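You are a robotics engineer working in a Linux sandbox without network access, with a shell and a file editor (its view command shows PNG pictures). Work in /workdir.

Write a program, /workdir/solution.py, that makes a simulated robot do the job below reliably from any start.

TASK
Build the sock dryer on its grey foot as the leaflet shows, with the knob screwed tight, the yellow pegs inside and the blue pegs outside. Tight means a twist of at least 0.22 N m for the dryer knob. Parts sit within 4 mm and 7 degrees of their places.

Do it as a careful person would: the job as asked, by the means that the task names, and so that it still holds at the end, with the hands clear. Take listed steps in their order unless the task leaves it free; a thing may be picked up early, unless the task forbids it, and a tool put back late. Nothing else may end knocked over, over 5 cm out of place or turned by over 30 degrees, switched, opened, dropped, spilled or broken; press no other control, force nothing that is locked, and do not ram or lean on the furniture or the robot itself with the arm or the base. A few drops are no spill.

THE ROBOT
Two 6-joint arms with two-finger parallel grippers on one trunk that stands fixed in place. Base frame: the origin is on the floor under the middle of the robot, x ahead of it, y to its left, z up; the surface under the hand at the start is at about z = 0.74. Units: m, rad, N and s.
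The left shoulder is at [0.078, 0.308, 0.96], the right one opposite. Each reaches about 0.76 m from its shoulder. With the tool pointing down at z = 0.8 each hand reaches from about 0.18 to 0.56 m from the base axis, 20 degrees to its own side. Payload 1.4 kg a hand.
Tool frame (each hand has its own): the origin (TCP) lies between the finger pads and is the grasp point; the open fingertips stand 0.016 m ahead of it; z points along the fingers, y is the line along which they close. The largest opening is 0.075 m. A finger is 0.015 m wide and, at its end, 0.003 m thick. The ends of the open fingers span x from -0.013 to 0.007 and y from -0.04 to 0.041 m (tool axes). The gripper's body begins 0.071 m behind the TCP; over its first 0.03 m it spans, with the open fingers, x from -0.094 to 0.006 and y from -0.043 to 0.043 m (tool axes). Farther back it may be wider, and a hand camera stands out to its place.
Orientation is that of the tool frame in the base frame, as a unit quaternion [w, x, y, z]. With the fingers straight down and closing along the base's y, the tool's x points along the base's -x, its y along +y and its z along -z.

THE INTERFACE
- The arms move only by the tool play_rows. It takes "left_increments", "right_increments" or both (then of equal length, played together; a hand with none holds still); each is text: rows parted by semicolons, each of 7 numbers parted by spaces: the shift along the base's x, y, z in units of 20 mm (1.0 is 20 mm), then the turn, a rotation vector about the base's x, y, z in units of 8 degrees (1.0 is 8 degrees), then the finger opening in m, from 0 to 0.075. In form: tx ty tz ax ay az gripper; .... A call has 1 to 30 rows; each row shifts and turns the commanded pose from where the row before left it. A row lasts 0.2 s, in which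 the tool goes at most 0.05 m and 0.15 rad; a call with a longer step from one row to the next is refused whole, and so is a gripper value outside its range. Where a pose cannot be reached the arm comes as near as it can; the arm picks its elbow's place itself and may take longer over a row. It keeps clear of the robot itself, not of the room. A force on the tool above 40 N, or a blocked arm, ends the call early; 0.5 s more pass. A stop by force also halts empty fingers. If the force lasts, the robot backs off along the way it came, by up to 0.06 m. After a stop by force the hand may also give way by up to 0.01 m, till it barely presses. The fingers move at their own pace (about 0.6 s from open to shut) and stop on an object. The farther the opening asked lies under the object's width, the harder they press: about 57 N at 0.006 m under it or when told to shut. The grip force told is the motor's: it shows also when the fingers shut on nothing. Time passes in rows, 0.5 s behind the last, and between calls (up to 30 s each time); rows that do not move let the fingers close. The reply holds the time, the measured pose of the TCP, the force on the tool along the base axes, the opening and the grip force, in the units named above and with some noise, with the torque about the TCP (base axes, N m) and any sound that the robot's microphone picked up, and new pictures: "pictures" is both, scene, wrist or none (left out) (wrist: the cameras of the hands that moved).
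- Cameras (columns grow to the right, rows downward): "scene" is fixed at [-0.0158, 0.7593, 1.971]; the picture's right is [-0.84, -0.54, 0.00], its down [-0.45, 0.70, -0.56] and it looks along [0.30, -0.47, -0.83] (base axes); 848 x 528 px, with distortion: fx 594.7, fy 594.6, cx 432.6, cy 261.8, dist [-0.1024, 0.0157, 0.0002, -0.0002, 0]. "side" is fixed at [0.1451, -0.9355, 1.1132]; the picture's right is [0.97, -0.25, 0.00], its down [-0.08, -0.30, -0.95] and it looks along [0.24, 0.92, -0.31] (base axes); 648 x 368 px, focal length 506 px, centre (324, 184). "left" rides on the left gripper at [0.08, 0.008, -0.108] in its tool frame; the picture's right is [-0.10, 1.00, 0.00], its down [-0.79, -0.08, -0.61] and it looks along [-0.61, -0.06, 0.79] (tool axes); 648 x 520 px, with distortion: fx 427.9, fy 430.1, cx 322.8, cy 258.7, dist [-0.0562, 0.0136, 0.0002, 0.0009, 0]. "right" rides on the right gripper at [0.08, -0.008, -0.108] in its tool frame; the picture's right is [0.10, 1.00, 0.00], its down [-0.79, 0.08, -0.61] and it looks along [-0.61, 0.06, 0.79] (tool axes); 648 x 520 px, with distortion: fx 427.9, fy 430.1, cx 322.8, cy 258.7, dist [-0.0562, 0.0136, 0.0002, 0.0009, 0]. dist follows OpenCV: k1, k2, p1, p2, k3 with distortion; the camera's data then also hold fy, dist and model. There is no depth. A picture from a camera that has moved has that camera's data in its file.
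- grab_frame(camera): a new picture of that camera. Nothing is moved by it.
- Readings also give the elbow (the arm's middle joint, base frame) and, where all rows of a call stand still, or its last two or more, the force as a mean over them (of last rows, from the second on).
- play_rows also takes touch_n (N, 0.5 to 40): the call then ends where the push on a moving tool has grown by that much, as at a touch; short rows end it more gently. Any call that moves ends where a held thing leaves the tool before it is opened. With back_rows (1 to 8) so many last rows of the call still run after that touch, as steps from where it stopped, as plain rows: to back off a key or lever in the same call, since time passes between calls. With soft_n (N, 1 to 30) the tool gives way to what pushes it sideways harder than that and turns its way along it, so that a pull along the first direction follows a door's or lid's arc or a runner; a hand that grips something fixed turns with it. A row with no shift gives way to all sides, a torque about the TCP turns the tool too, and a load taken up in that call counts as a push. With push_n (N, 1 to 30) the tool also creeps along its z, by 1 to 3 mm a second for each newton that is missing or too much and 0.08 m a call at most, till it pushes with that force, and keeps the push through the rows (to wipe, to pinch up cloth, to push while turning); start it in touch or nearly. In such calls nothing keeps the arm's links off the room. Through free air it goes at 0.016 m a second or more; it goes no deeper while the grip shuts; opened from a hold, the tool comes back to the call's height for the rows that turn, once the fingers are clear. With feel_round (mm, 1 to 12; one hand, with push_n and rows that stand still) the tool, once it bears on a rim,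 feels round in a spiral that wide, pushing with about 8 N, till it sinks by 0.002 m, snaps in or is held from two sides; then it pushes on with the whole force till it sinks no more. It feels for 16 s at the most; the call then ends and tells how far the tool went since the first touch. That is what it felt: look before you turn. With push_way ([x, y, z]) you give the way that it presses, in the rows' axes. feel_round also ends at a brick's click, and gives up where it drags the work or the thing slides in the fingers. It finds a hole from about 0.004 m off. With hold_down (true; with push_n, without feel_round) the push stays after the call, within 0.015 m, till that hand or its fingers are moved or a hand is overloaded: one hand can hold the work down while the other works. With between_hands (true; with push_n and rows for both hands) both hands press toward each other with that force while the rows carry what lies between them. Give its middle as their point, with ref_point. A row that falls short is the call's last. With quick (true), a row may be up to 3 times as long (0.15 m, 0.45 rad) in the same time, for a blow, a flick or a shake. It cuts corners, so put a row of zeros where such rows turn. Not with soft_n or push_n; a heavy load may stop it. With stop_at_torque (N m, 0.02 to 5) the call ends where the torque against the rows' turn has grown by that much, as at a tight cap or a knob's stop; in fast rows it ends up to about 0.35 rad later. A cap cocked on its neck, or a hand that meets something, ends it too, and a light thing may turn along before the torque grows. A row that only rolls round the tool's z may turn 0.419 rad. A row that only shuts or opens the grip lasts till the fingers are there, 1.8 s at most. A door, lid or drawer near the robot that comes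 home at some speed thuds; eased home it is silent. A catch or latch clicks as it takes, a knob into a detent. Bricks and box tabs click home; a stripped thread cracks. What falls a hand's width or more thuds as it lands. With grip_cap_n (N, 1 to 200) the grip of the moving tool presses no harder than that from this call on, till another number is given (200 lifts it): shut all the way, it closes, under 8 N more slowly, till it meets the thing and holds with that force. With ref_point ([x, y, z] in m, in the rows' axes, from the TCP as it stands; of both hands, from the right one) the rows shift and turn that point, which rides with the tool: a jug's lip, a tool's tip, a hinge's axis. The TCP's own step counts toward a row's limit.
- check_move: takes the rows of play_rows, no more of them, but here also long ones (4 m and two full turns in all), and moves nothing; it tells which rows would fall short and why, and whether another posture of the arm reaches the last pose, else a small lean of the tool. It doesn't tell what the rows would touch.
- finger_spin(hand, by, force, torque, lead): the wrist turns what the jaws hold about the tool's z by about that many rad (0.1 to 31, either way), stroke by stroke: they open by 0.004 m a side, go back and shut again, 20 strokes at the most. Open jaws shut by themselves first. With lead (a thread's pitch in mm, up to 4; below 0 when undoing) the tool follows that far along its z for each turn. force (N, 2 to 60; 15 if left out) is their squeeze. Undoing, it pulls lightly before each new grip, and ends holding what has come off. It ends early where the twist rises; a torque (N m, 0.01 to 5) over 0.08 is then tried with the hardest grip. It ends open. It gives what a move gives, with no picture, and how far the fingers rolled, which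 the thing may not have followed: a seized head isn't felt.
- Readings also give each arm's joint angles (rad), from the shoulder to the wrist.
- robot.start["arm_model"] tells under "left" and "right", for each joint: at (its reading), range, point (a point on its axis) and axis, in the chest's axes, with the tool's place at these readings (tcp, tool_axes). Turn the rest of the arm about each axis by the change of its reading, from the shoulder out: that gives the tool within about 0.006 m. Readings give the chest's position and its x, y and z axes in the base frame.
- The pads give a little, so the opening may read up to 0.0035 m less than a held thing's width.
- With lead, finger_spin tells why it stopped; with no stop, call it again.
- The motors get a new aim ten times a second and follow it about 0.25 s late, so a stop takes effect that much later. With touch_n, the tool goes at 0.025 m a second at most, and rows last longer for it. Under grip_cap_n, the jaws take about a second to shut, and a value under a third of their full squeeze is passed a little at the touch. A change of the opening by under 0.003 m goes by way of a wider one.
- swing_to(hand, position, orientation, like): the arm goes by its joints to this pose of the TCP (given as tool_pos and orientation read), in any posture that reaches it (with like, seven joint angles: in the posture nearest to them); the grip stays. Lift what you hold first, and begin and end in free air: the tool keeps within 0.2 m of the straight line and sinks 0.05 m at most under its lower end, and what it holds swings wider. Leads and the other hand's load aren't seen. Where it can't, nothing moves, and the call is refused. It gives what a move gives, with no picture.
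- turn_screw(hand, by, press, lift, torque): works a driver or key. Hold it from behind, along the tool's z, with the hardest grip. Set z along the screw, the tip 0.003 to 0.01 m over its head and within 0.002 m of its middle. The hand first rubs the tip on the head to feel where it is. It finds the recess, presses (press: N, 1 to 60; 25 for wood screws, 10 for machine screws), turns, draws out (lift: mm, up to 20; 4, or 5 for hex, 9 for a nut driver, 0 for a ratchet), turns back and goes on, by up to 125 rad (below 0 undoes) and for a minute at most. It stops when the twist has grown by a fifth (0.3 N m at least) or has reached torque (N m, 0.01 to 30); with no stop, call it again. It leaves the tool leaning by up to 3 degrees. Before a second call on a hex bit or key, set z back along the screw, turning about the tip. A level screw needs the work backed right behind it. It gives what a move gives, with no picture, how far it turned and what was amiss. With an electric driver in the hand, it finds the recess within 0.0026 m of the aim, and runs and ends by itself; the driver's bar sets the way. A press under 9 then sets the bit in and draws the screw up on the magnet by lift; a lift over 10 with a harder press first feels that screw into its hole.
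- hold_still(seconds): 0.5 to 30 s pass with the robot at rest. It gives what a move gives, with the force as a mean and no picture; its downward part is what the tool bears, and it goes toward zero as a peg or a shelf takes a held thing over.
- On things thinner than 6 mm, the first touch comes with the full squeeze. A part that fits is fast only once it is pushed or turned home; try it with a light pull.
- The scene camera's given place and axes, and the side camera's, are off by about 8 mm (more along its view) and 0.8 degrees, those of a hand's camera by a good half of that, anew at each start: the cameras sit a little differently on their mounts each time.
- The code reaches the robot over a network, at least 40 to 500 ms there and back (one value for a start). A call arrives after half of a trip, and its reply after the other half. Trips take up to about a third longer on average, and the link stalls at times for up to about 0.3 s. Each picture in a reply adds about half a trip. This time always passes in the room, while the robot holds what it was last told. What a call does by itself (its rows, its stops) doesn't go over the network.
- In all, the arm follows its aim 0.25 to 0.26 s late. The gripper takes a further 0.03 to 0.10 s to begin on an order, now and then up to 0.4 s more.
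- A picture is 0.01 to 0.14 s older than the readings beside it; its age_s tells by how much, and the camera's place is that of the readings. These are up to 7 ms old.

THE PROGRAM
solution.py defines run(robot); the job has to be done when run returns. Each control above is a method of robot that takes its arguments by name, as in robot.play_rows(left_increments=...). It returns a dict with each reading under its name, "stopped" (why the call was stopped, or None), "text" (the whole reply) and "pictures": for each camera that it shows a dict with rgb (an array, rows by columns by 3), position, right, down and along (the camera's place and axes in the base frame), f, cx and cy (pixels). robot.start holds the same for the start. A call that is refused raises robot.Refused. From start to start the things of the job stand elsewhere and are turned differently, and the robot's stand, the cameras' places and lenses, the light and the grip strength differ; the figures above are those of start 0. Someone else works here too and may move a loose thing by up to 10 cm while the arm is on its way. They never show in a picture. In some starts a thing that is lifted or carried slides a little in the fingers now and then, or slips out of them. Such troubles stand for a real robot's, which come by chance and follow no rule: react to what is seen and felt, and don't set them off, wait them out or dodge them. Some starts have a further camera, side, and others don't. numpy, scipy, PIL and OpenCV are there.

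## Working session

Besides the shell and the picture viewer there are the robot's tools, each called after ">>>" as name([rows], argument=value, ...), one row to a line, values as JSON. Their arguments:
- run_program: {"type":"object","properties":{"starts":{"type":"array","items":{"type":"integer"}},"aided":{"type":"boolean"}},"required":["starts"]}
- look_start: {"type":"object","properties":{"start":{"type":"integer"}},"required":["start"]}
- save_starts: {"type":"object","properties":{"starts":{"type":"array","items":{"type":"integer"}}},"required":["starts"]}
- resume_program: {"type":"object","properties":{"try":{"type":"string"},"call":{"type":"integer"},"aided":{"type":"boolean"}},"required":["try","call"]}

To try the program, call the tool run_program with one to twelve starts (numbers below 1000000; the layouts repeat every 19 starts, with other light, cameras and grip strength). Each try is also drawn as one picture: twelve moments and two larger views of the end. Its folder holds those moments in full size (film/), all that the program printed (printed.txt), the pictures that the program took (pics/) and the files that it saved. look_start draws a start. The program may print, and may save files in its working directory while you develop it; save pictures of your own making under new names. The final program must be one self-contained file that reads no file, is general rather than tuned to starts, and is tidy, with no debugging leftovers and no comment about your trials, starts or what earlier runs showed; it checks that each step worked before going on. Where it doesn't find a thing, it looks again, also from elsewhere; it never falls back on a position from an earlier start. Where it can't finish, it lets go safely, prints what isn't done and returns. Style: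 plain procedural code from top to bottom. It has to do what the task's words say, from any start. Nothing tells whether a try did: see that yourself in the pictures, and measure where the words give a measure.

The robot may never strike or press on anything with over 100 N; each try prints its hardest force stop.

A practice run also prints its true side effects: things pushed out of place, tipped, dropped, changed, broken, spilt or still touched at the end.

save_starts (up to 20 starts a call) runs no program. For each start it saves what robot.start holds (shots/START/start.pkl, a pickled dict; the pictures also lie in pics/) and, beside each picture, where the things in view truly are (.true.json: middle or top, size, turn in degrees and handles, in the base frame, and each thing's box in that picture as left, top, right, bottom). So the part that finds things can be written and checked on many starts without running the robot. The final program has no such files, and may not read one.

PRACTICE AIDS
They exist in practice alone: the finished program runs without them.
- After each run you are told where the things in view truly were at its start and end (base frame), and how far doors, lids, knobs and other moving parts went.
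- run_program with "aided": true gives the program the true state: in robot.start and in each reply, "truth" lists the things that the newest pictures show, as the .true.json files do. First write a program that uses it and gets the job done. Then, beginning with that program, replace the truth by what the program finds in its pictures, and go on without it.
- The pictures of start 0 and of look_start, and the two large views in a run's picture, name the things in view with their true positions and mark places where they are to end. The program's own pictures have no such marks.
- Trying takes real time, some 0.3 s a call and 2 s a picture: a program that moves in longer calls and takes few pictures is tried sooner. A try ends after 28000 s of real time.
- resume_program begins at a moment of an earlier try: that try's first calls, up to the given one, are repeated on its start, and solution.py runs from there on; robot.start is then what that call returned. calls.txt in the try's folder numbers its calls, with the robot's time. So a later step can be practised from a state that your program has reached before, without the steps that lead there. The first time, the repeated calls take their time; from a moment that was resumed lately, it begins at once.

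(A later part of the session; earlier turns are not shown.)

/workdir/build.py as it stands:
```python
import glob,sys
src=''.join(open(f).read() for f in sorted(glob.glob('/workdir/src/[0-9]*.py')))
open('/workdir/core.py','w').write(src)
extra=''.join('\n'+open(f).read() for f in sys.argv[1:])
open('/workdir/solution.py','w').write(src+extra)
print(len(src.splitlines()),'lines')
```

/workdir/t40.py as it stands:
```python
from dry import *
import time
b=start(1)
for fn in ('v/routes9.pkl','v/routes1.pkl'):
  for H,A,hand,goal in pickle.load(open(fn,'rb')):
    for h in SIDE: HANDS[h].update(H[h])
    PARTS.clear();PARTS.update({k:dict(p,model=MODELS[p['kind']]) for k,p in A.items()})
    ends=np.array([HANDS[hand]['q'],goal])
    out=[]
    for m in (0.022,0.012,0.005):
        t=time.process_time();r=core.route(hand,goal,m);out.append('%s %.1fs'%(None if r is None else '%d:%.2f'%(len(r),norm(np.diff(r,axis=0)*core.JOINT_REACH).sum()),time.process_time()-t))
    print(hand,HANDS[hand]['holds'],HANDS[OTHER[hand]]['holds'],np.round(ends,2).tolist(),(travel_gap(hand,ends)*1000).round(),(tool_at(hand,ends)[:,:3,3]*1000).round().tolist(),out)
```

```bash
cd /workdir && python t40.py | sed 's/.*\]\] \[\(.*\)/\1/'
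```

```text
'4:1.21 0.4s', '3:1.23 0.4s', '3:1.32 0.2s']
'4:1.28 0.4s', '4:1.11 0.5s', '3:1.17 0.2s']
'3:1.13 0.4s', '3:1.01 0.3s', '3:1.02 0.9s']
'3:0.66 0.4s', '3:0.66 0.2s', '3:0.69 0.4s']
'3:1.19 1.1s', '4:1.25 1.7s', '4:1.17 1.6s']
'4:1.33 1.7s', '3:1.17 0.9s', '3:1.13 0.8s']
'4:0.71 0.7s', '4:0.71 1.2s', '3:0.92 0.5s']
```

```bash
cd /workdir && cat t21.py; (timeout 560 python t21.py 0 1 2 3 4 5 6 7 8 9 > d1.txt 2>&1 &  timeout 560 python t21.py 10 11 12 13 14 15 16 17 18 > d2.txt 2>&1; wait); cut -c1-260 d1.txt d2.txt
```

```text
from dry import *
import io,contextlib
np.set_printoptions(precision=1)
for s in map(int,sys.argv[1:]):
    b=start(s);t0=time.process_time();out=io.StringIO();res='ok'
    try:
        with contextlib.redirect_stdout(out):
            k='';core.build();res='ok' if not core.open_steps() else 'OPEN '+core.open_steps()[0][0]
    except BaseException as e:
        res='FAIL %s %r'%(k,e)
        if not isinstance(e,Trouble): traceback.print_exc()
        pickle.dump((HANDS,PARTS),open('v/fail%d.pkl'%s,'wb'))
    L=[l for l in out.getvalue().splitlines() if not l.startswith('  ')]
    open("v/dry%d.txt"%s,"w").write(out.getvalue())
    print(s,res,'calls',b.n,'rows',b.rows,'pics',b.pics,'cpu %.0f'%(time.process_time()-t0),STATE.get('site',np.zeros(2))[:2]*1000,'|'.join(l.replace('take ','').replace('trying again','!!').replace(' left ',' L').replace(' right ',' R') for l in L),flush=True)
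0 ok calls 313 rows 2211 pics 111 cpu 19 [290.  20.] aside arm3 L0.5|dish L0.3||post L0.5||hub L0.7||arm0 R0.4||arm2 R0.5||arm1 L1.5||arm3 L3.5||knob L0.9||yellow0 R1.0||yellow1 R1.1||yellow6 R1.3||yellow7 R1.7||blue2 R1.0||blue3 R1.2||blue5 R1.6||blue4 R1.6|
1 ok calls 316 rows 2248 pics 111 cpu 24 [290.  20.] aside arm3 L0.5|dish L0.3||post L0.5||hub L0.5||arm2 R0.5||arm0 L0.7||arm1 R1.9||arm3 L1.8||knob L0.9||yellow0 R1.0||yellow1 R1.1||yellow6 R1.3||yellow7 R1.4||blue2 R1.0||blue3 R1.2||blue5 R1.4||blue4 R1.6|
2 ok calls 325 rows 2266 pics 114 cpu 19 [290.  20.] aside arm2 R0.5|aside knob L0.5|dish L0.3||post L0.5||hub L0.5||arm1 R0.6||arm0 R1.6||arm2 R1.5||arm3 R2.1||knob L0.9||yellow0 R1.0||yellow1 R1.1||yellow6 R1.3||yellow7 R1.4||blue2 R1.0||blue3 R1.2||blue4 R1
3 ok calls 296 rows 2038 pics 111 cpu 20 [290.   0.] dish L0.3||post L0.2||hub L1.1||arm1 L0.4||arm0 R2.0||arm2 L1.3||arm3 R3.7||knob L0.9||yellow1 R1.0||yellow0 R1.1||yellow6 R1.2||yellow7 R1.3||blue2 R1.0||blue3 R1.2||blue4 R1.4||blue5 R1.4|
4 ok calls 326 rows 2251 pics 117 cpu 18 [290.  20.] aside arm1 L0.5|aside arm3 R0.5|dish L0.3||post L0.3||hub L0.7||arm2 R0.5||arm0 R1.3||arm1 R1.7||arm3 R1.9||knob L0.9||yellow0 R1.0||yellow1 R1.1||yellow6 R1.3||yellow7 R1.4||blue2 R1.0||blue3 R1.2||blue4 R1
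5 ok calls 327 rows 2294 pics 114 cpu 19 [290.  30.] aside arm1 R0.6|aside knob R0.6|dish L0.3||post L0.5||hub L0.5||arm2 L0.4||arm3 R0.8||arm0 L1.4||arm1 R1.2||knob R0.9||yellow6 R1.0||yellow0 R1.1||yellow1 R1.4||yellow7 R1.4||blue3 R1.0||blue2 R1.1||blue4 L1
6 ok calls 322 rows 2212 pics 114 cpu 14 [290.  30.] aside knob R0.5|aside arm1 R0.5|dish L0.3||post L0.7||hub L0.9||arm3 R0.5||arm0 R1.5||arm1 R1.4||arm2 R1.3||knob R0.9||yellow0 R1.0||yellow1 R1.1||yellow6 R1.4||yellow7 R1.8||blue2 R1.0||blue3 R1.2||blue4 R1
7 ok calls 334 rows 2253 pics 116 cpu 20 [290.  20.] aside arm0 R0.5|dish L0.3||post L0.5||hub L0.7||arm1 L1.3||arm2 R2.1||aside arm3 R5.7|arm3 R0.5||aside arm0 R0.3|arm0 R1.0||knob L0.9||yellow1 R1.0||yellow0 R1.1||yellow6 R1.3||yellow7 R1.4||blue2 R1.0||blue
8 ok calls 341 rows 2340 pics 117 cpu 15 [290.  20.] aside arm0 R0.5|aside arm3 R0.6|aside knob L0.5|dish L0.3||post L0.3||hub L0.5||arm1 R0.5||arm2 R0.8||arm0 R2.0||arm3 R1.5||knob L0.9||yellow0 R1.0||yellow1 R1.1||yellow6 R1.3||yellow7 R1.4||blue2 R1.0||blue
9 ok calls 307 rows 2129 pics 111 cpu 14 [290.  20.] dish L0.3||post L0.2||hub L0.5||arm2 R0.5||arm0 R2.1||arm1 R1.2||arm3 L2.1||knob L0.9||yellow0 R1.0||yellow1 R1.1||yellow6 R1.3||yellow7 R1.4||blue2 R1.0||blue4 R1.2||blue3 R1.4||blue5 R1.6|
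10 ok calls 301 rows 2135 pics 108 cpu 19 [290.  20.] dish L0.3||post L0.2||hub L0.5||arm2 L0.4||arm1 R1.6||arm0 R1.2||arm3 R1.3||knob L0.9||yellow0 R1.0||yellow1 R1.1||yellow6 R1.3||yellow7 R1.4||blue2 R1.0||blue3 R1.2||blue4 R1.4||blue5 R1.5|
11 ok calls 341 rows 2383 pics 116 cpu 21 [290.  20.] aside hub L0.5|aside knob R0.5|dish L0.3||post L0.2||hub L0.5||arm1 R0.4||arm2 R1.1||arm3 R1.4||aside arm0 R5.6|arm0 R1.4||knob R0.9||yellow0 R1.0||yellow6 R1.1||yellow1 R1.3||yellow7 R1.4||blue2 R1.0||blue
12 ok calls 330 rows 2252 pics 116 cpu 20 [290.  20.] aside arm0 R0.6|dish L0.3||post L0.2||hub L0.5||arm2 R0.5||arm0 R1.9||arm1 R1.5||aside arm3 R6.7|arm3 R4.2||knob R0.9||yellow0 R1.0||yellow1 R1.1||yellow6 R1.3||yellow7 R1.4||blue2 R1.0||blue3 R1.2||blue4 R
13 ok calls 316 rows 2148 pics 111 cpu 19 [290.  20.] aside arm1 R0.6|aside knob R0.5|dish L0.3||post L0.7||hub L2.0||arm3 R0.3||arm0 R0.8||arm2 L2.1||arm1 R1.6||knob R0.9||yellow0 R1.0||yellow1 R1.3||yellow6 R1.3||yellow7 R1.9||blue2 R1.0||blue3 R1.2||blue4 R
14 ok calls 329 rows 2288 pics 116 cpu 21 [290.  20.] aside arm0 R0.6|dish L0.3||post L0.2||hub L0.5||arm0 R1.3||arm2 R1.7||arm3 R1.4||aside arm1 R5.4|arm1 R1.4||knob L0.9||yellow0 R1.0||yellow1 R1.1||yellow6 R1.3||yellow7 R1.4||blue2 R1.0||blue3 R1.2||blue4 R
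15 ok calls 355 rows 2514 pics 123 cpu 18 [290.  20.] aside hub L0.5|aside arm0 R0.5|aside arm1 R1.1|dish L0.3||post L0.2||hub L0.5||arm0 R1.4||arm1 R1.3||arm2 R3.0||arm3 R1.3||knob L0.9||yellow0 R1.0||yellow6 R1.1||yellow1 R1.3||yellow7 R1.4||blue2 R1.0||blue
16 ok calls 312 rows 2184 pics 111 cpu 14 [290.  20.] aside arm1 R0.5|dish L0.3||post L0.5||hub L0.5||arm2 R0.6||arm3 R0.6||arm0 R2.0||arm1 R1.4||knob L0.9||yellow0 R1.0||yellow1 R1.1||yellow6 R1.3||yellow7 R1.4||blue2 R1.0||blue3 R1.2||blue5 R1.6||blue4 R1.6|
17 ok calls 315 rows 2178 pics 114 cpu 17 [290.  20.] aside arm1 R0.8|dish L0.3||post L0.2||hub L0.5||arm3 R0.5||arm0 R1.5||arm1 R1.5||arm2 R1.6||knob R0.9||yellow0 R1.0||yellow1 R1.1||yellow6 R1.3||yellow7 R1.4||blue2 R1.0||blue3 R1.2||blue4 R1.4||blue5 R1.5|
18 ok calls 329 rows 2239 pics 114 cpu 15 [290.  40.] aside arm3 R0.5|dish L0.3||post L0.3||hub L0.5||arm2 R0.5||arm0 R3.2||arm1 L1.9||arm3 R1.6||knob R0.9||yellow0 R1.0||yellow1 R1.3||yellow6 R1.4||yellow7 R2.2||blue2 R1.0||blue3 R1.1||blue4 R1.7||blue5 R3.1|
```

```bash
cd /workdir && rm -rf src_019 && cp -r src src_019 && python build.py x_dev.py
```

```text
2604 lines
```

>>> run_program(starts=[48,49,50,51,52,53,54,55,56,57])

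```text
start 48: the program ran to its end; ended at 1349 s after 671 calls; force stops 0; side effects: none; picture: runs/019_start48/film.png
truly, at the start (base frame, m): dryer foot middle [0.335, -0.021, 0.766], turned 6.0 degrees; drip dish middle [0.26, 0.358, 0.753], turned -91.0 degrees; square post middle [0.463, 0.349, 0.855], turned -79.0 degrees; dryer hub middle [0.408, 0.154, 0.751], turned 66.0 degrees; dryer arm middle [0.298, -0.417, 0.749], turned -68.0 degrees; yellow sock peg middle [0.431, -0.16, 0.788], turned -90.0 degrees; blue sock peg middle [0.479, -0.16, 0.788], turned -90.0 degrees; dryer arm middle [0.216, -0.181, 0.759], turned -80.0 degrees; yellow sock peg middle [0.431, -0.206, 0.788], turned -90.0 degrees; blue sock peg middle [0.479, -0.206, 0.788], turned -90.0 degrees; dryer arm middle [0.264, -0.173, 0.759], turned -80.0 degrees; yellow sock peg middle [0.479, -0.252, 0.788], turned -90.0 degrees; blue sock peg middle [0.431, -0.252, 0.788], turned -90.0 degrees; dryer arm middle [0.342, -0.303, 0.749], turned 111.0 degrees; yellow sock peg middle [0.479, -0.298, 0.788], turned -90.0 degrees; blue sock peg middle [0.431, -0.298, 0.788], turned -90.0 degrees
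truly, at the end (base frame, m): dryer foot middle [0.293, 0.013, 0.766], turned 0.0 degrees; drip dish middle [0.292, 0.013, 0.771], turned -98.0 degrees; square post middle [0.293, 0.013, 0.865], turned -90.0 degrees; dryer hub middle [0.293, 0.013, 0.944], turned 90.0 degrees; dryer arm middle [0.358, 0.012, 0.95], turned 0.0 degrees; yellow sock peg middle [0.355, 0.012, 0.945], turned 0.0 degrees; blue sock peg middle [0.293, -0.089, 0.945], turned -89.0 degrees; dryer arm middle [0.227, 0.015, 0.95], turned 177.0 degrees; yellow sock peg middle [0.231, 0.015, 0.945], turned -4.0 degrees; blue sock peg middle [0.298, 0.114, 0.945], turned -91.0 degrees; dryer arm middle [0.293, -0.053, 0.95], turned -90.0 degrees; yellow sock peg middle [0.293, -0.049, 0.945], turned -89.0 degrees; blue sock peg middle [0.191, 0.017, 0.945], turned -2.0 degrees; dryer arm middle [0.296, 0.078, 0.95], turned 86.0 degrees; yellow sock peg middle [0.296, 0.074, 0.945], turned 86.0 degrees; blue sock peg middle [0.395, 0.012, 0.945], turned 0.0 degrees
step end calls 671 cpu 156 troubles 6

start 49: the program ran to its end; ended at 102 s after 57 calls; force stops 0; side effects: none; picture: runs/019_start49/film.png
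truly, at the start (base frame, m): dryer foot middle [0.43, 0.008, 0.766], turned 93.0 degrees; drip dish middle [0.266, 0.265, 0.753], turned -88.0 degrees; square post middle [0.487, 0.196, 0.855], turned -102.0 degrees; dryer hub middle [0.244, 0.085, 0.751], turned 32.0 degrees; dryer arm middle [0.181, -0.346, 0.759], turned -90.0 degrees; yellow sock peg middle [0.455, -0.303, 0.788], turned -96.0 degrees; blue sock peg middle [0.503, -0.309, 0.788], turned -96.0 degrees; dryer arm middle [0.339, -0.475, 0.746], turned -134.0 degrees; yellow sock peg middle [0.45, -0.349, 0.788], turned -96.0 degrees; blue sock peg middle [0.498, -0.354, 0.788], turned -96.0 degrees; dryer arm middle [0.255, -0.221, 0.749], turned 35.0 degrees; yellow sock peg middle [0.493, -0.4, 0.788], turned -96.0 degrees; blue sock peg middle [0.445, -0.395, 0.788], turned -96.0 degrees; dryer arm middle [0.392, -0.165, 0.749], turned -99.0 degrees; yellow sock peg middle [0.488, -0.446, 0.788], turned -96.0 degrees; blue sock peg middle [0.44, -0.441, 0.788], turned -96.0 degrees
truly, at the end (base frame, m): dryer foot middle [0.43, 0.008, 0.766], turned 93.0 degrees; drip dish middle [0.266, 0.265, 0.753], turned -88.0 degrees; square post middle [0.487, 0.196, 0.855], turned -102.0 degrees; dryer hub middle [0.166, 0.12, 0.751], turned 36.0 degrees; dryer arm middle [0.181, -0.346, 0.759], turned -90.0 degrees; yellow sock peg middle [0.455, -0.303, 0.788], turned -96.0 degrees; blue sock peg middle [0.503, -0.309, 0.788], turned -96.0 degrees; dryer arm middle [0.339, -0.475, 0.746], turned -134.0 degrees; yellow sock peg middle [0.45, -0.349, 0.788], turned -96.0 degrees; blue sock peg middle [0.498, -0.354, 0.788], turned -96.0 degrees; dryer arm middle [0.255, -0.221, 0.749], turned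 35.0 degrees; yellow sock peg middle [0.493, -0.4, 0.788], turned -96.0 degrees; blue sock peg middle [0.445, -0.395, 0.788], turned -96.0 degrees; dryer arm middle [0.392, -0.165, 0.749], turned -99.0 degrees; yellow sock peg middle [0.488, -0.446, 0.788], turned -96.0 degrees; blue sock peg middle [0.44, -0.441, 0.788], turned -96.0 degrees
step the foot calls 57 cpu 35 troubles 24

start 50: the program ran to its end; ended at 1967 s after 878 calls; force stops 0; side effects: none; picture: runs/019_start50/film.png
truly, at the start (base frame, m): dryer foot middle [0.284, 0.062, 0.766], turned -38.0 degrees; drip dish middle [0.293, 0.362, 0.753], turned -92.0 degrees; square post middle [0.477, 0.25, 0.855], turned -97.0 degrees; dryer hub middle [0.46, 0.471, 0.751], turned 93.0 degrees; dryer arm middle [0.211, -0.099, 0.749], turned -177.0 degrees; yellow sock peg middle [0.437, -0.18, 0.788], turned -93.0 degrees; blue sock peg middle [0.485, -0.183, 0.788], turned -93.0 degrees; dryer arm middle [0.427, -0.446, 0.749], turned 101.0 degrees; yellow sock peg middle [0.434, -0.226, 0.788], turned -93.0 degrees; blue sock peg middle [0.482, -0.228, 0.788], turned -93.0 degrees; dryer arm middle [0.314, -0.3, 0.759], turned -92.0 degrees; yellow sock peg middle [0.48, -0.274, 0.788], turned -93.0 degrees; blue sock peg middle [0.432, -0.272, 0.788], turned -93.0 degrees; dryer arm middle [0.461, -0.114, 0.749], turned 7.0 degrees; yellow sock peg middle [0.477, -0.32, 0.788], turned -93.0 degrees; blue sock peg middle [0.429, -0.317, 0.788], turned -93.0 degrees
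truly, at the end (base frame, m): dryer foot middle [0.287, 0.021, 0.766], turned -2.0 degrees; drip dish middle [0.287, 0.021, 0.771], turned -8.0 degrees; square post middle [0.287, 0.021, 0.865], turned 178.0 degrees; dryer hub middle [0.287, 0.021, 0.944], turned 0.0 degrees; dryer arm middle [0.352, 0.02, 0.95], turned 0.0 degrees; yellow sock peg middle [0.349, 0.021, 0.945], turned 180.0 degrees; blue sock peg middle [0.288, 0.122, 0.945], turned -91.0 degrees; dryer arm middle [0.287, 0.086, 0.95], turned 89.0 degrees; yellow sock peg middle [0.287, 0.082, 0.945], turned -91.0 degrees; blue sock peg middle [0.283, -0.081, 0.945], turned -92.0 degrees; dryer arm middle [0.285, -0.045, 0.95], turned -92.0 degrees; yellow sock peg middle [0.285, -0.041, 0.945], turned -92.0 degrees; blue sock peg middle [0.389, 0.02, 0.945], turned 1.0 degrees; dryer arm middle [0.221, 0.02, 0.95], turned -179.0 degrees; yellow sock peg middle [0.225, 0.02, 0.945], turned 1.0 degrees; blue sock peg middle [0.185, 0.019, 0.945], turned 1.0 degrees
step the last look calls 878 cpu 399 troubles 15

start 51: the program ran to its end; ended at 1323 s after 748 calls; force stops 0; side effects: none; picture: runs/019_start51/film.png
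truly, at the start (base frame, m): dryer foot middle [0.385, 0.147, 0.766], turned 41.0 degrees; drip dish middle [0.389, 0.435, 0.753], turned -97.0 degrees; square post middle [0.58, 0.392, 0.855], turned -83.0 degrees; dryer hub middle [0.68, 0.53, 0.751], turned 62.0 degrees; dryer arm middle [0.285, -0.212, 0.759], turned -101.0 degrees; yellow sock peg middle [0.527, -0.155, 0.788], turned -88.0 degrees; blue sock peg middle [0.574, -0.153, 0.788], turned -88.0 degrees; dryer arm middle [0.433, -0.032, 0.749], turned 177.0 degrees; yellow sock peg middle [0.528, -0.201, 0.788], turned -88.0 degrees; blue sock peg middle [0.576, -0.199, 0.788], turned -88.0 degrees; dryer arm middle [0.379, -0.23, 0.759], turned -101.0 degrees; yellow sock peg middle [0.577, -0.245, 0.788], turned -88.0 degrees; blue sock peg middle [0.529, -0.247, 0.788], turned -88.0 degrees; dryer arm middle [0.427, -0.238, 0.759], turned -101.0 degrees; yellow sock peg middle [0.579, -0.291, 0.788], turned -88.0 degrees; blue sock peg middle [0.531, -0.293, 0.788], turned -88.0 degrees
truly, at the end (base frame, m): dryer foot middle [0.298, 0.028, 0.766], turned -1.0 degrees; drip dish middle [0.298, 0.028, 0.771], turned -97.0 degrees; square post middle [0.299, 0.028, 0.865], turned -91.0 degrees; dryer hub middle [0.299, 0.028, 0.944], turned -2.0 degrees; dryer arm middle [0.364, 0.024, 0.95], turned -3.0 degrees; yellow sock peg middle [0.237, 0.028, 0.945], turned 0.0 degrees; blue sock peg middle [0.301, 0.13, 0.945], turned -93.0 degrees; dryer arm middle [0.3, 0.094, 0.95], turned 89.0 degrees; yellow sock peg middle [0.296, -0.035, 0.945], turned -93.0 degrees; blue sock peg middle [0.4, 0.022, 0.945], turned -2.0 degrees; dryer arm middle [0.233, 0.028, 0.95], turned -180.0 degrees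; yellow sock peg middle [0.3, 0.09, 0.945], turned -91.0 degrees; blue sock peg middle [0.295, -0.074, 0.945], turned -92.0 degrees; dryer arm middle [0.296, -0.038, 0.95], turned -92.0 degrees; yellow sock peg middle [0.36, 0.024, 0.945], turned -3.0 degrees; blue sock peg middle [0.197, 0.028, 0.945], turned -1.0 degrees
step end calls 748 cpu 123 troubles 2

start 52: the program ran to its end; ended at 2163 s after 953 calls; force stops 0; side effects: none; picture: runs/019_start52/film.png
truly, at the start (base frame, m): dryer foot middle [0.336, 0.098, 0.766], turned -158.0 degrees; drip dish middle [0.267, 0.354, 0.753], turned -89.0 degrees; square post middle [0.462, 0.257, 0.855], turned -102.0 degrees; dryer hub middle [0.442, 0.423, 0.751], turned 31.0 degrees; dryer arm middle [0.249, -0.079, 0.749], turned 6.0 degrees; yellow sock peg middle [0.391, -0.178, 0.788], turned -90.0 degrees; blue sock peg middle [0.439, -0.178, 0.788], turned -90.0 degrees; dryer arm middle [0.203, -0.266, 0.759], turned -95.0 degrees; yellow sock peg middle [0.391, -0.224, 0.788], turned -90.0 degrees; blue sock peg middle [0.439, -0.224, 0.788], turned -90.0 degrees; dryer arm middle [0.486, -0.071, 0.749], turned 5.0 degrees; yellow sock peg middle [0.439, -0.27, 0.788], turned -90.0 degrees; blue sock peg middle [0.391, -0.27, 0.788], turned -90.0 degrees; dryer arm middle [0.603, -0.347, 0.749], turned 135.0 degrees; yellow sock peg middle [0.439, -0.316, 0.788], turned -90.0 degrees; blue sock peg middle [0.391, -0.316, 0.788], turned -90.0 degrees
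truly, at the end (base frame, m): dryer foot middle [0.283, 0.024, 0.766], turned -179.0 degrees; drip dish middle [0.283, 0.025, 0.771], turned -94.0 degrees; square post middle [0.283, 0.024, 0.865], turned -90.0 degrees; dryer hub middle [0.283, 0.025, 0.944], turned -1.0 degrees; dryer arm middle [0.279, -0.041, 0.95], turned -94.0 degrees; yellow sock peg middle [0.28, -0.037, 0.945], turned -94.0 degrees; blue sock peg middle [0.281, 0.127, 0.945], turned -89.0 degrees; dryer arm middle [0.349, 0.024, 0.95], turned -1.0 degrees; yellow sock peg middle [0.282, 0.086, 0.945], turned -91.0 degrees; blue sock peg middle [0.277, -0.077, 0.945], turned -92.0 degrees; dryer arm middle [0.218, 0.024, 0.95], turned -179.0 degrees; yellow sock peg middle [0.345, 0.024, 0.945], turned -1.0 degrees; blue sock peg middle [0.385, 0.023, 0.945], turned 0.0 degrees; dryer arm middle [0.282, 0.09, 0.95], turned 92.0 degrees; yellow sock peg middle [0.221, 0.024, 0.945], turned -1.0 degrees; blue sock peg middle [0.181, 0.023, 0.945], turned -1.0 degrees
step the last look calls 953 cpu 447 troubles 16

start 53: the program ran to its end; ended at 1915 s after 967 calls; force stops 0; side effects: none; picture: runs/019_start53/film.png
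truly, at the start (base frame, m): dryer foot middle [0.456, -0.092, 0.766], turned 89.0 degrees; drip dish middle [0.282, 0.287, 0.753], turned -94.0 degrees; square post middle [0.476, 0.22, 0.855], turned -97.0 degrees; dryer hub middle [0.275, 0.073, 0.751], turned 13.0 degrees; dryer arm middle [0.341, -0.083, 0.749], turned -93.0 degrees; yellow sock peg middle [0.421, -0.239, 0.788], turned -88.0 degrees; blue sock peg middle [0.469, -0.237, 0.788], turned -88.0 degrees; dryer arm middle [0.188, -0.051, 0.749], turned -65.0 degrees; yellow sock peg middle [0.423, -0.285, 0.788], turned -88.0 degrees; blue sock peg middle [0.471, -0.283, 0.788], turned -88.0 degrees; dryer arm middle [0.547, -0.423, 0.749], turned 33.0 degrees; yellow sock peg middle [0.473, -0.329, 0.788], turned -88.0 degrees; blue sock peg middle [0.425, -0.331, 0.788], turned -88.0 degrees; dryer arm middle [0.317, -0.465, 0.749], turned -149.0 degrees; yellow sock peg middle [0.474, -0.375, 0.788], turned -88.0 degrees; blue sock peg middle [0.427, -0.377, 0.788], turned -88.0 degrees
truly, at the end (base frame, m): dryer foot middle [0.293, 0.012, 0.766], turned 87.0 degrees; drip dish middle [0.293, 0.013, 0.771], turned -103.0 degrees; square post middle [0.293, 0.012, 0.865], turned 178.0 degrees; dryer hub middle [0.293, 0.012, 0.944], turned -2.0 degrees; dryer arm middle [0.358, 0.006, 0.95], turned -6.0 degrees; yellow sock peg middle [0.231, 0.011, 0.945], turned 1.0 degrees; blue sock peg middle [0.191, 0.01, 0.945], turned 0.0 degrees; dryer arm middle [0.228, 0.011, 0.95], turned -178.0 degrees; yellow sock peg middle [0.354, 0.007, 0.945], turned -6.0 degrees; blue sock peg middle [0.394, 0.002, 0.945], turned -4.0 degrees; dryer arm middle [0.296, 0.077, 0.95], turned 88.0 degrees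; yellow sock peg middle [0.296, 0.074, 0.945], turned 89.0 degrees; blue sock peg middle [0.298, 0.114, 0.945], turned 89.0 degrees; dryer arm middle [0.291, -0.054, 0.95], turned -92.0 degrees; yellow sock peg middle [0.291, -0.05, 0.945], turned 88.0 degrees; blue sock peg middle [0.29, -0.09, 0.945], turned -92.0 degrees
step the last look calls 967 cpu 389 troubles 24

start 54: the program ran to its end; ended at 1277 s after 684 calls; force stops 0; side effects: none; picture: runs/019_start54/film.png
truly, at the start (base frame, m): dryer foot middle [0.432, -0.027, 0.766], turned -98.0 degrees; drip dish middle [0.334, 0.234, 0.753], turned -86.0 degrees; square post middle [0.523, 0.158, 0.855], turned -94.0 degrees; dryer hub middle [0.511, 0.314, 0.751], turned -165.0 degrees; dryer arm middle [0.422, -0.152, 0.749], turned -165.0 degrees; yellow sock peg middle [0.467, -0.271, 0.788], turned -84.0 degrees; blue sock peg middle [0.515, -0.266, 0.788], turned -84.0 degrees; dryer arm middle [0.273, -0.014, 0.749], turned 23.0 degrees; yellow sock peg middle [0.472, -0.317, 0.788], turned -84.0 degrees; blue sock peg middle [0.52, -0.312, 0.788], turned -84.0 degrees; dryer arm middle [0.306, -0.361, 0.759], turned -71.0 degrees; yellow sock peg middle [0.525, -0.358, 0.788], turned -84.0 degrees; blue sock peg middle [0.477, -0.363, 0.788], turned -84.0 degrees; dryer arm middle [0.351, -0.346, 0.759], turned -71.0 degrees; yellow sock peg middle [0.53, -0.403, 0.788], turned -84.0 degrees; blue sock peg middle [0.482, -0.408, 0.788], turned -84.0 degrees
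truly, at the end (base frame, m): dryer foot middle [0.303, 0.016, 0.766], turned -90.0 degrees; drip dish middle [0.303, 0.017, 0.771], turned 7.0 degrees; square post middle [0.303, 0.016, 0.865], turned -89.0 degrees; dryer hub middle [0.303, 0.015, 0.944], turned 180.0 degrees; dryer arm middle [0.302, -0.05, 0.95], turned -91.0 degrees; yellow sock peg middle [0.302, -0.047, 0.945], turned 89.0 degrees; blue sock peg middle [0.405, 0.015, 0.945], turned -1.0 degrees; dryer arm middle [0.237, 0.016, 0.95], turned -180.0 degrees; yellow sock peg middle [0.304, 0.078, 0.945], turned 90.0 degrees; blue sock peg middle [0.201, 0.015, 0.945], turned 0.0 degrees; dryer arm middle [0.369, 0.015, 0.95], turned 0.0 degrees; yellow sock peg middle [0.365, 0.015, 0.945], turned -1.0 degrees; blue sock peg middle [0.304, 0.117, 0.945], turned 89.0 degrees; dryer arm middle [0.304, 0.081, 0.95], turned 90.0 degrees; yellow sock peg middle [0.241, 0.016, 0.945], turned -1.0 degrees; blue sock peg middle [0.302, -0.086, 0.945], turned -91.0 degrees
step end calls 684 cpu 79 troubles 0

start 55: the program ran to its end; ended at 683 s after 388 calls; force stops 0; side effects: none; picture: runs/019_start55/film.png
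truly, at the start (base frame, m): dryer foot middle [0.411, 0.066, 0.766], turned -157.0 degrees; drip dish middle [0.275, 0.326, 0.753], turned -81.0 degrees; square post middle [0.481, 0.246, 0.855], turned -93.0 degrees; dryer hub middle [0.464, 0.382, 0.751], turned -91.0 degrees; dryer arm middle [0.237, -0.404, 0.749], turned -1.0 degrees; yellow sock peg middle [0.402, -0.166, 0.788], turned -93.0 degrees; blue sock peg middle [0.45, -0.168, 0.788], turned -93.0 degrees; dryer arm middle [0.201, -0.145, 0.749], turned -1.0 degrees; yellow sock peg middle [0.399, -0.212, 0.788], turned -93.0 degrees; blue sock peg middle [0.447, -0.214, 0.788], turned -93.0 degrees; dryer arm middle [0.427, -0.504, 0.749], turned 58.0 degrees; yellow sock peg middle [0.445, -0.26, 0.788], turned -93.0 degrees; blue sock peg middle [0.397, -0.257, 0.788], turned -93.0 degrees; dryer arm middle [0.325, -0.296, 0.759], turned -90.0 degrees; yellow sock peg middle [0.442, -0.306, 0.788], turned -93.0 degrees; blue sock peg middle [0.394, -0.303, 0.788], turned -93.0 degrees
truly, at the end (base frame, m): dryer foot middle [0.306, 0.026, 0.766], turned 178.0 degrees; drip dish middle [0.305, 0.026, 0.771], turned -84.0 degrees; square post middle [0.305, 0.026, 0.865], turned 178.0 degrees; dryer hub middle [0.304, 0.026, 0.944], turned -92.0 degrees; dryer arm middle [0.238, 0.028, 0.946], turned 178.0 degrees; yellow sock peg middle [0.402, -0.166, 0.788], turned -93.0 degrees; blue sock peg middle [0.45, -0.168, 0.788], turned -93.0 degrees; dryer arm middle [0.482, -0.041, 0.755], turned -39.0 degrees; yellow sock peg middle [0.399, -0.212, 0.788], turned -93.0 degrees; blue sock peg middle [0.447, -0.214, 0.788], turned -93.0 degrees; dryer arm middle [0.306, 0.092, 0.949],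 turned 88.0 degrees; yellow sock peg middle [0.445, -0.26, 0.788], turned -93.0 degrees; blue sock peg middle [0.397, -0.257, 0.788], turned -93.0 degrees; dryer arm middle [0.301, -0.04, 0.949], turned -92.0 degrees; yellow sock peg middle [0.442, -0.306, 0.788], turned -93.0 degrees; blue sock peg middle [0.394, -0.303, 0.788], turned -93.0 degrees
step arm 4 calls 388 cpu 69 troubles 25

start 56: the program ran to its end; ended at 1508 s after 733 calls; force stops 0; side effects: none; picture: runs/019_start56/film.png
truly, at the start (base frame, m): dryer foot middle [0.447, 0.067, 0.766], turned -110.0 degrees; drip dish middle [0.333, 0.31, 0.753], turned -90.0 degrees; square post middle [0.512, 0.265, 0.855], turned -82.0 degrees; dryer hub middle [0.545, 0.386, 0.751], turned 27.0 degrees; dryer arm middle [0.296, -0.349, 0.749], turned -5.0 degrees; yellow sock peg middle [0.506, -0.214, 0.788], turned -85.0 degrees; blue sock peg middle [0.554, -0.21, 0.788], turned -85.0 degrees; dryer arm middle [0.376, -0.131, 0.749], turned 103.0 degrees; yellow sock peg middle [0.511, -0.26, 0.788], turned -85.0 degrees; blue sock peg middle [0.559, -0.256, 0.788], turned -85.0 degrees; dryer arm middle [0.372, -0.319, 0.759], turned -120.0 degrees; yellow sock peg middle [0.563, -0.301, 0.788], turned -85.0 degrees; blue sock peg middle [0.515, -0.306, 0.788], turned -85.0 degrees; dryer arm middle [0.304, 0.079, 0.749], turned -108.0 degrees; yellow sock peg middle [0.567, -0.347, 0.788], turned -85.0 degrees; blue sock peg middle [0.52, -0.352, 0.788], turned -85.0 degrees
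truly, at the end (base frame, m): dryer foot middle [0.291, 0.041, 0.766], turned -90.0 degrees; drip dish middle [0.291, 0.042, 0.771], turned 1.0 degrees; square post middle [0.291, 0.041, 0.865], turned 179.0 degrees; dryer hub middle [0.29, 0.041, 0.944], turned -1.0 degrees; dryer arm middle [0.225, 0.044, 0.95], turned 177.0 degrees; yellow sock peg middle [0.229, 0.044, 0.945], turned -3.0 degrees; blue sock peg middle [0.392, 0.039, 0.945], turned -1.0 degrees; dryer arm middle [0.288, 0.107, 0.95], turned 94.0 degrees; yellow sock peg middle [0.289, -0.021, 0.945], turned -91.0 degrees; blue sock peg middle [0.189, 0.046, 0.945], turned -3.0 degrees; dryer arm middle [0.289, -0.024, 0.95], turned -91.0 degrees; yellow sock peg middle [0.288, 0.104, 0.945], turned -86.0 degrees; blue sock peg middle [0.285, 0.143, 0.945], turned 91.0 degrees; dryer arm middle [0.356, 0.04, 0.95], turned -1.0 degrees; yellow sock peg middle [0.352, 0.04, 0.945], turned -1.0 degrees; blue sock peg middle [0.289, -0.061, 0.945], turned 89.0 degrees
step end calls 733 cpu 210 troubles 11

start 57: the program ran to its end; ended at 2359 s after 1002 calls; force stops 0; side effects: none; picture: runs/019_start57/film.png
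truly, at the start (base frame, m): dryer foot middle [0.355, -0.033, 0.766], turned 170.0 degrees; drip dish middle [0.382, 0.398, 0.753], turned -97.0 degrees; square post middle [0.536, 0.207, 0.855], turned -96.0 degrees; dryer hub middle [0.607, 0.376, 0.751], turned 139.0 degrees; dryer arm middle [0.357, -0.398, 0.746], turned -96.0 degrees; yellow sock peg middle [0.514, -0.186, 0.788], turned -102.0 degrees; blue sock peg middle [0.561, -0.196, 0.788], turned -102.0 degrees; dryer arm middle [0.491, 0.091, 0.749], turned 71.0 degrees; yellow sock peg middle [0.504, -0.231, 0.788], turned -102.0 degrees; blue sock peg middle [0.551, -0.241, 0.788], turned -102.0 degrees; dryer arm middle [0.307, -0.246, 0.759], turned -89.0 degrees; yellow sock peg middle [0.542, -0.286, 0.788], turned -102.0 degrees; blue sock peg middle [0.495, -0.276, 0.788], turned -102.0 degrees; dryer arm middle [0.373, 0.107, 0.749], turned 69.0 degrees; yellow sock peg middle [0.532, -0.331, 0.788], turned -102.0 degrees; blue sock peg middle [0.485, -0.321, 0.788], turned -102.0 degrees
truly, at the end (base frame, m): dryer foot middle [0.296, 0.021, 0.766], turned 179.0 degrees; drip dish middle [0.297, 0.021, 0.771], turned -4.0 degrees; square post middle [0.296, 0.021, 0.865], turned -91.0 degrees; dryer hub middle [0.296, 0.02, 0.944], turned 89.0 degrees; dryer arm middle [0.362, 0.019, 0.95], turned 0.0 degrees; yellow sock peg middle [0.358, 0.019, 0.945], turned 180.0 degrees; blue sock peg middle [0.398, 0.02, 0.945], turned -1.0 degrees; dryer arm middle [0.297, 0.086, 0.95], turned 90.0 degrees; yellow sock peg middle [0.294, -0.042, 0.945], turned -92.0 degrees; blue sock peg middle [0.194, 0.019, 0.945], turned 1.0 degrees; dryer arm middle [0.294, -0.045, 0.95], turned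 -92.0 degrees; yellow sock peg middle [0.234, 0.019, 0.945], turned 1.0 degrees; blue sock peg middle [0.297, 0.123, 0.945], turned -91.0 degrees; dryer arm middle [0.231, 0.02, 0.95], turned -179.0 degrees; yellow sock peg middle [0.297, 0.082, 0.945], turned -90.0 degrees; blue sock peg middle [0.292, -0.082, 0.945], turned -92.0 degrees
step end calls 1002 cpu 313 troubles 10
```

```bash
cd /workdir; cat lg.py | head -30; for s in 48 49 50 51 52 53 54 55 56 57; do echo "== $s"; grep -h -A1 'trying again\|not found\|Not done' runs/019_start$s/log.txt | grep -v '^--' | sed 's/.*trying again: //' | tr '\n' ' ' | sed 's/  */ /g' | cut -c1-900; echo; done
```

```text
"""compact log view: lg.py RUN [from-step-regex] [max lines] ; drops force vectors and align details"""
import sys,re
t=open('runs/%s/log.txt'%sys.argv[1]).read()
t=re.sub(r'Traceback.*?(?=\n\S*(Exit|Trouble|Error))','',t,flags=re.S) if '-t' not in sys.argv else t
if '-f' not in sys.argv: t=re.sub(r'\] \[[ \-\d.]*\d\. *\]',']',t)
if '-a' not in sys.argv: t=re.sub(r'(align \w \d+ \d+ n\d+) \[[^\]]*\]',r'\1',t);t=t.replace('align ','')
t=re.sub(r'\[ +','[',t);t=re.sub(r' +\]',']',t);t=re.sub(r'\s+',' ',t)
t=re.sub(r' ?(== step|T (?=tilt|plain)|trying again)',r'\n\1',t).replace('== step','#')
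t=re.sub(r'(peck|draw) \w+ [lr]',r'\1',t);t=re.sub(r' pics \d+ cpu \d+','',t)
L=t.split('\n');a=[x for x in sys.argv[2:] if x[0]!='-']
i=next((k for k,l in enumerate(L) if re.search(a[0],l)),0) if a else 0
for l in L[i:i+(int(a[1]) if len(a)>1 else 999)]: print(l[:int(a[2]) if len(a)>2 else 700])
== 48
no way to hand the arm3 over @262 the knob is not where it was @305 cannot see the hub @650 cannot see the hub @653 cannot see the hub @659 cannot see the hub @665 

== 49
the hub is not where it was @21 cannot see the hub in the fingers @29 stopped on the way: the arm fell short @31 stopped on the way: the arm fell short @32 stopped on the way: the arm fell short @33 stopped on the way: the arm fell short @34 stopped on the way: the arm fell short @35 stopped on the way: the arm fell short @36 stopped on the way: the arm fell short @37 stopped on the way: the arm fell short @38 stopped on the way: the arm fell short @39 stopped on the way: the arm fell short @40 stopped on the way: the arm fell short @41 stopped on the way: the arm fell short @42 stopped on the way: the arm fell short @43 stopped on the way: the arm fell short @44 stopped on the way: the arm fell short @45 stopped on the way: the arm fell short @46 stopped on the way: the arm fell short @47 stopped on the way: the arm fell short @48 stopped on the way: the arm fell short @49 stopped on th

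== 50
cannot see the arm3 in the fingers @29 cannot see the arm3 in the fingers @44 the foot is not where it was @72 cannot see the hub @809 cannot see the hub @812 cannot see the hub @819 cannot see the hub @825 cannot see the hub @831 cannot see the hub @838 cannot see the hub @844 cannot see the hub @850 cannot see the hub @856 cannot see the hub @862 cannot see the hub @869 cannot see the hub @876 Not done: the last look step the last look calls 878 cpu 399 troubles 15 

== 51
cannot see the hub @737 cannot see the hub @740 

== 52
the arm1 has shifted in the fingers @457 no way to hand the arm1 over @457 no way to hand the arm1 over @458 no way to hand the arm1 over @458 cannot see the hub @892 cannot see the hub @895 cannot see the hub @901 cannot see the hub @907 cannot see the hub @913 cannot see the hub @918 cannot see the hub @923 cannot see the hub @929 cannot see the hub @935 cannot see the hub @941 cannot see the hub @947 cannot see the hub @952 Not done: the last look step the last look calls 953 cpu 447 troubles 16 

== 53
the dish slipped out of the left hand @104 the left hand cannot see the arm1 @265 the left hand cannot see the arm1 @269 the left hand cannot see the arm1 @274 the left hand cannot see the arm1 @279 the arm1 is not where it was @292 the right hand cannot see the arm2 @311 the right hand cannot see the arm2 @317 no way to hand the arm1 over @453 no way to hand the arm1 over @453 no way to hand the arm1 over @454 no way to hand the arm1 over @454 cannot see the hub @913 cannot see the hub @916 cannot see the hub @921 cannot see the hub @926 cannot see the hub @931 cannot see the hub @936 cannot see the hub @941 cannot see the hub @946 cannot see the hub @951 cannot see the hub @956 cannot see the hub @961 cannot see the hub @966 Not done: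 the last look step the last look calls 967 cpu 389 troubles 24 

== 54

== 55
the foot is not where it was @18 cannot reach the place of the arm @382 no way to hand the arm3 over @382 no way to hand the arm3 over @383 no way to hand the arm3 over @383 no place to lay the arm3 down @383 no place to lay the arm3 down @383 no place to lay the arm3 down @383 no way to hand the arm3 over @383 no way to hand the arm3 over @383 no way to hand the arm3 over @383 no way to hand the arm3 over @383 no place to lay the arm3 down @383 no place to lay the arm3 down @383 no place to lay the arm3 down @383 no way to hand the arm3 over @383 no way to hand the arm3 over @383 no way to hand the arm3 over @383 no way to hand the arm3 over @383 no place to lay the arm3 down @383 no place to lay the arm3 down @383 no place to lay the arm3 down @383 no place to lay the arm3 down @383 no place to lay the arm3 down @383 no place to lay the arm3 down @383 Not done: arm 4, knob 1, tightenin

== 56
the knob is not where it was @21 the right hand cannot see the arm2 @254 the right hand cannot see the arm2 @258 the right hand cannot see the arm2 @263 cannot see the hub @692 cannot see the hub @695 cannot see the hub @702 cannot see the hub @707 cannot see the hub @712 cannot see the hub @718 cannot see the hub @724 

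== 57
the knob does not go in @449 cannot see the hub @516 cannot see the hub @956 cannot see the hub @960 cannot see the hub @966 cannot see the hub @972 cannot see the hub @977 cannot see the hub @983 cannot see the hub @990 cannot see the hub @996 
```

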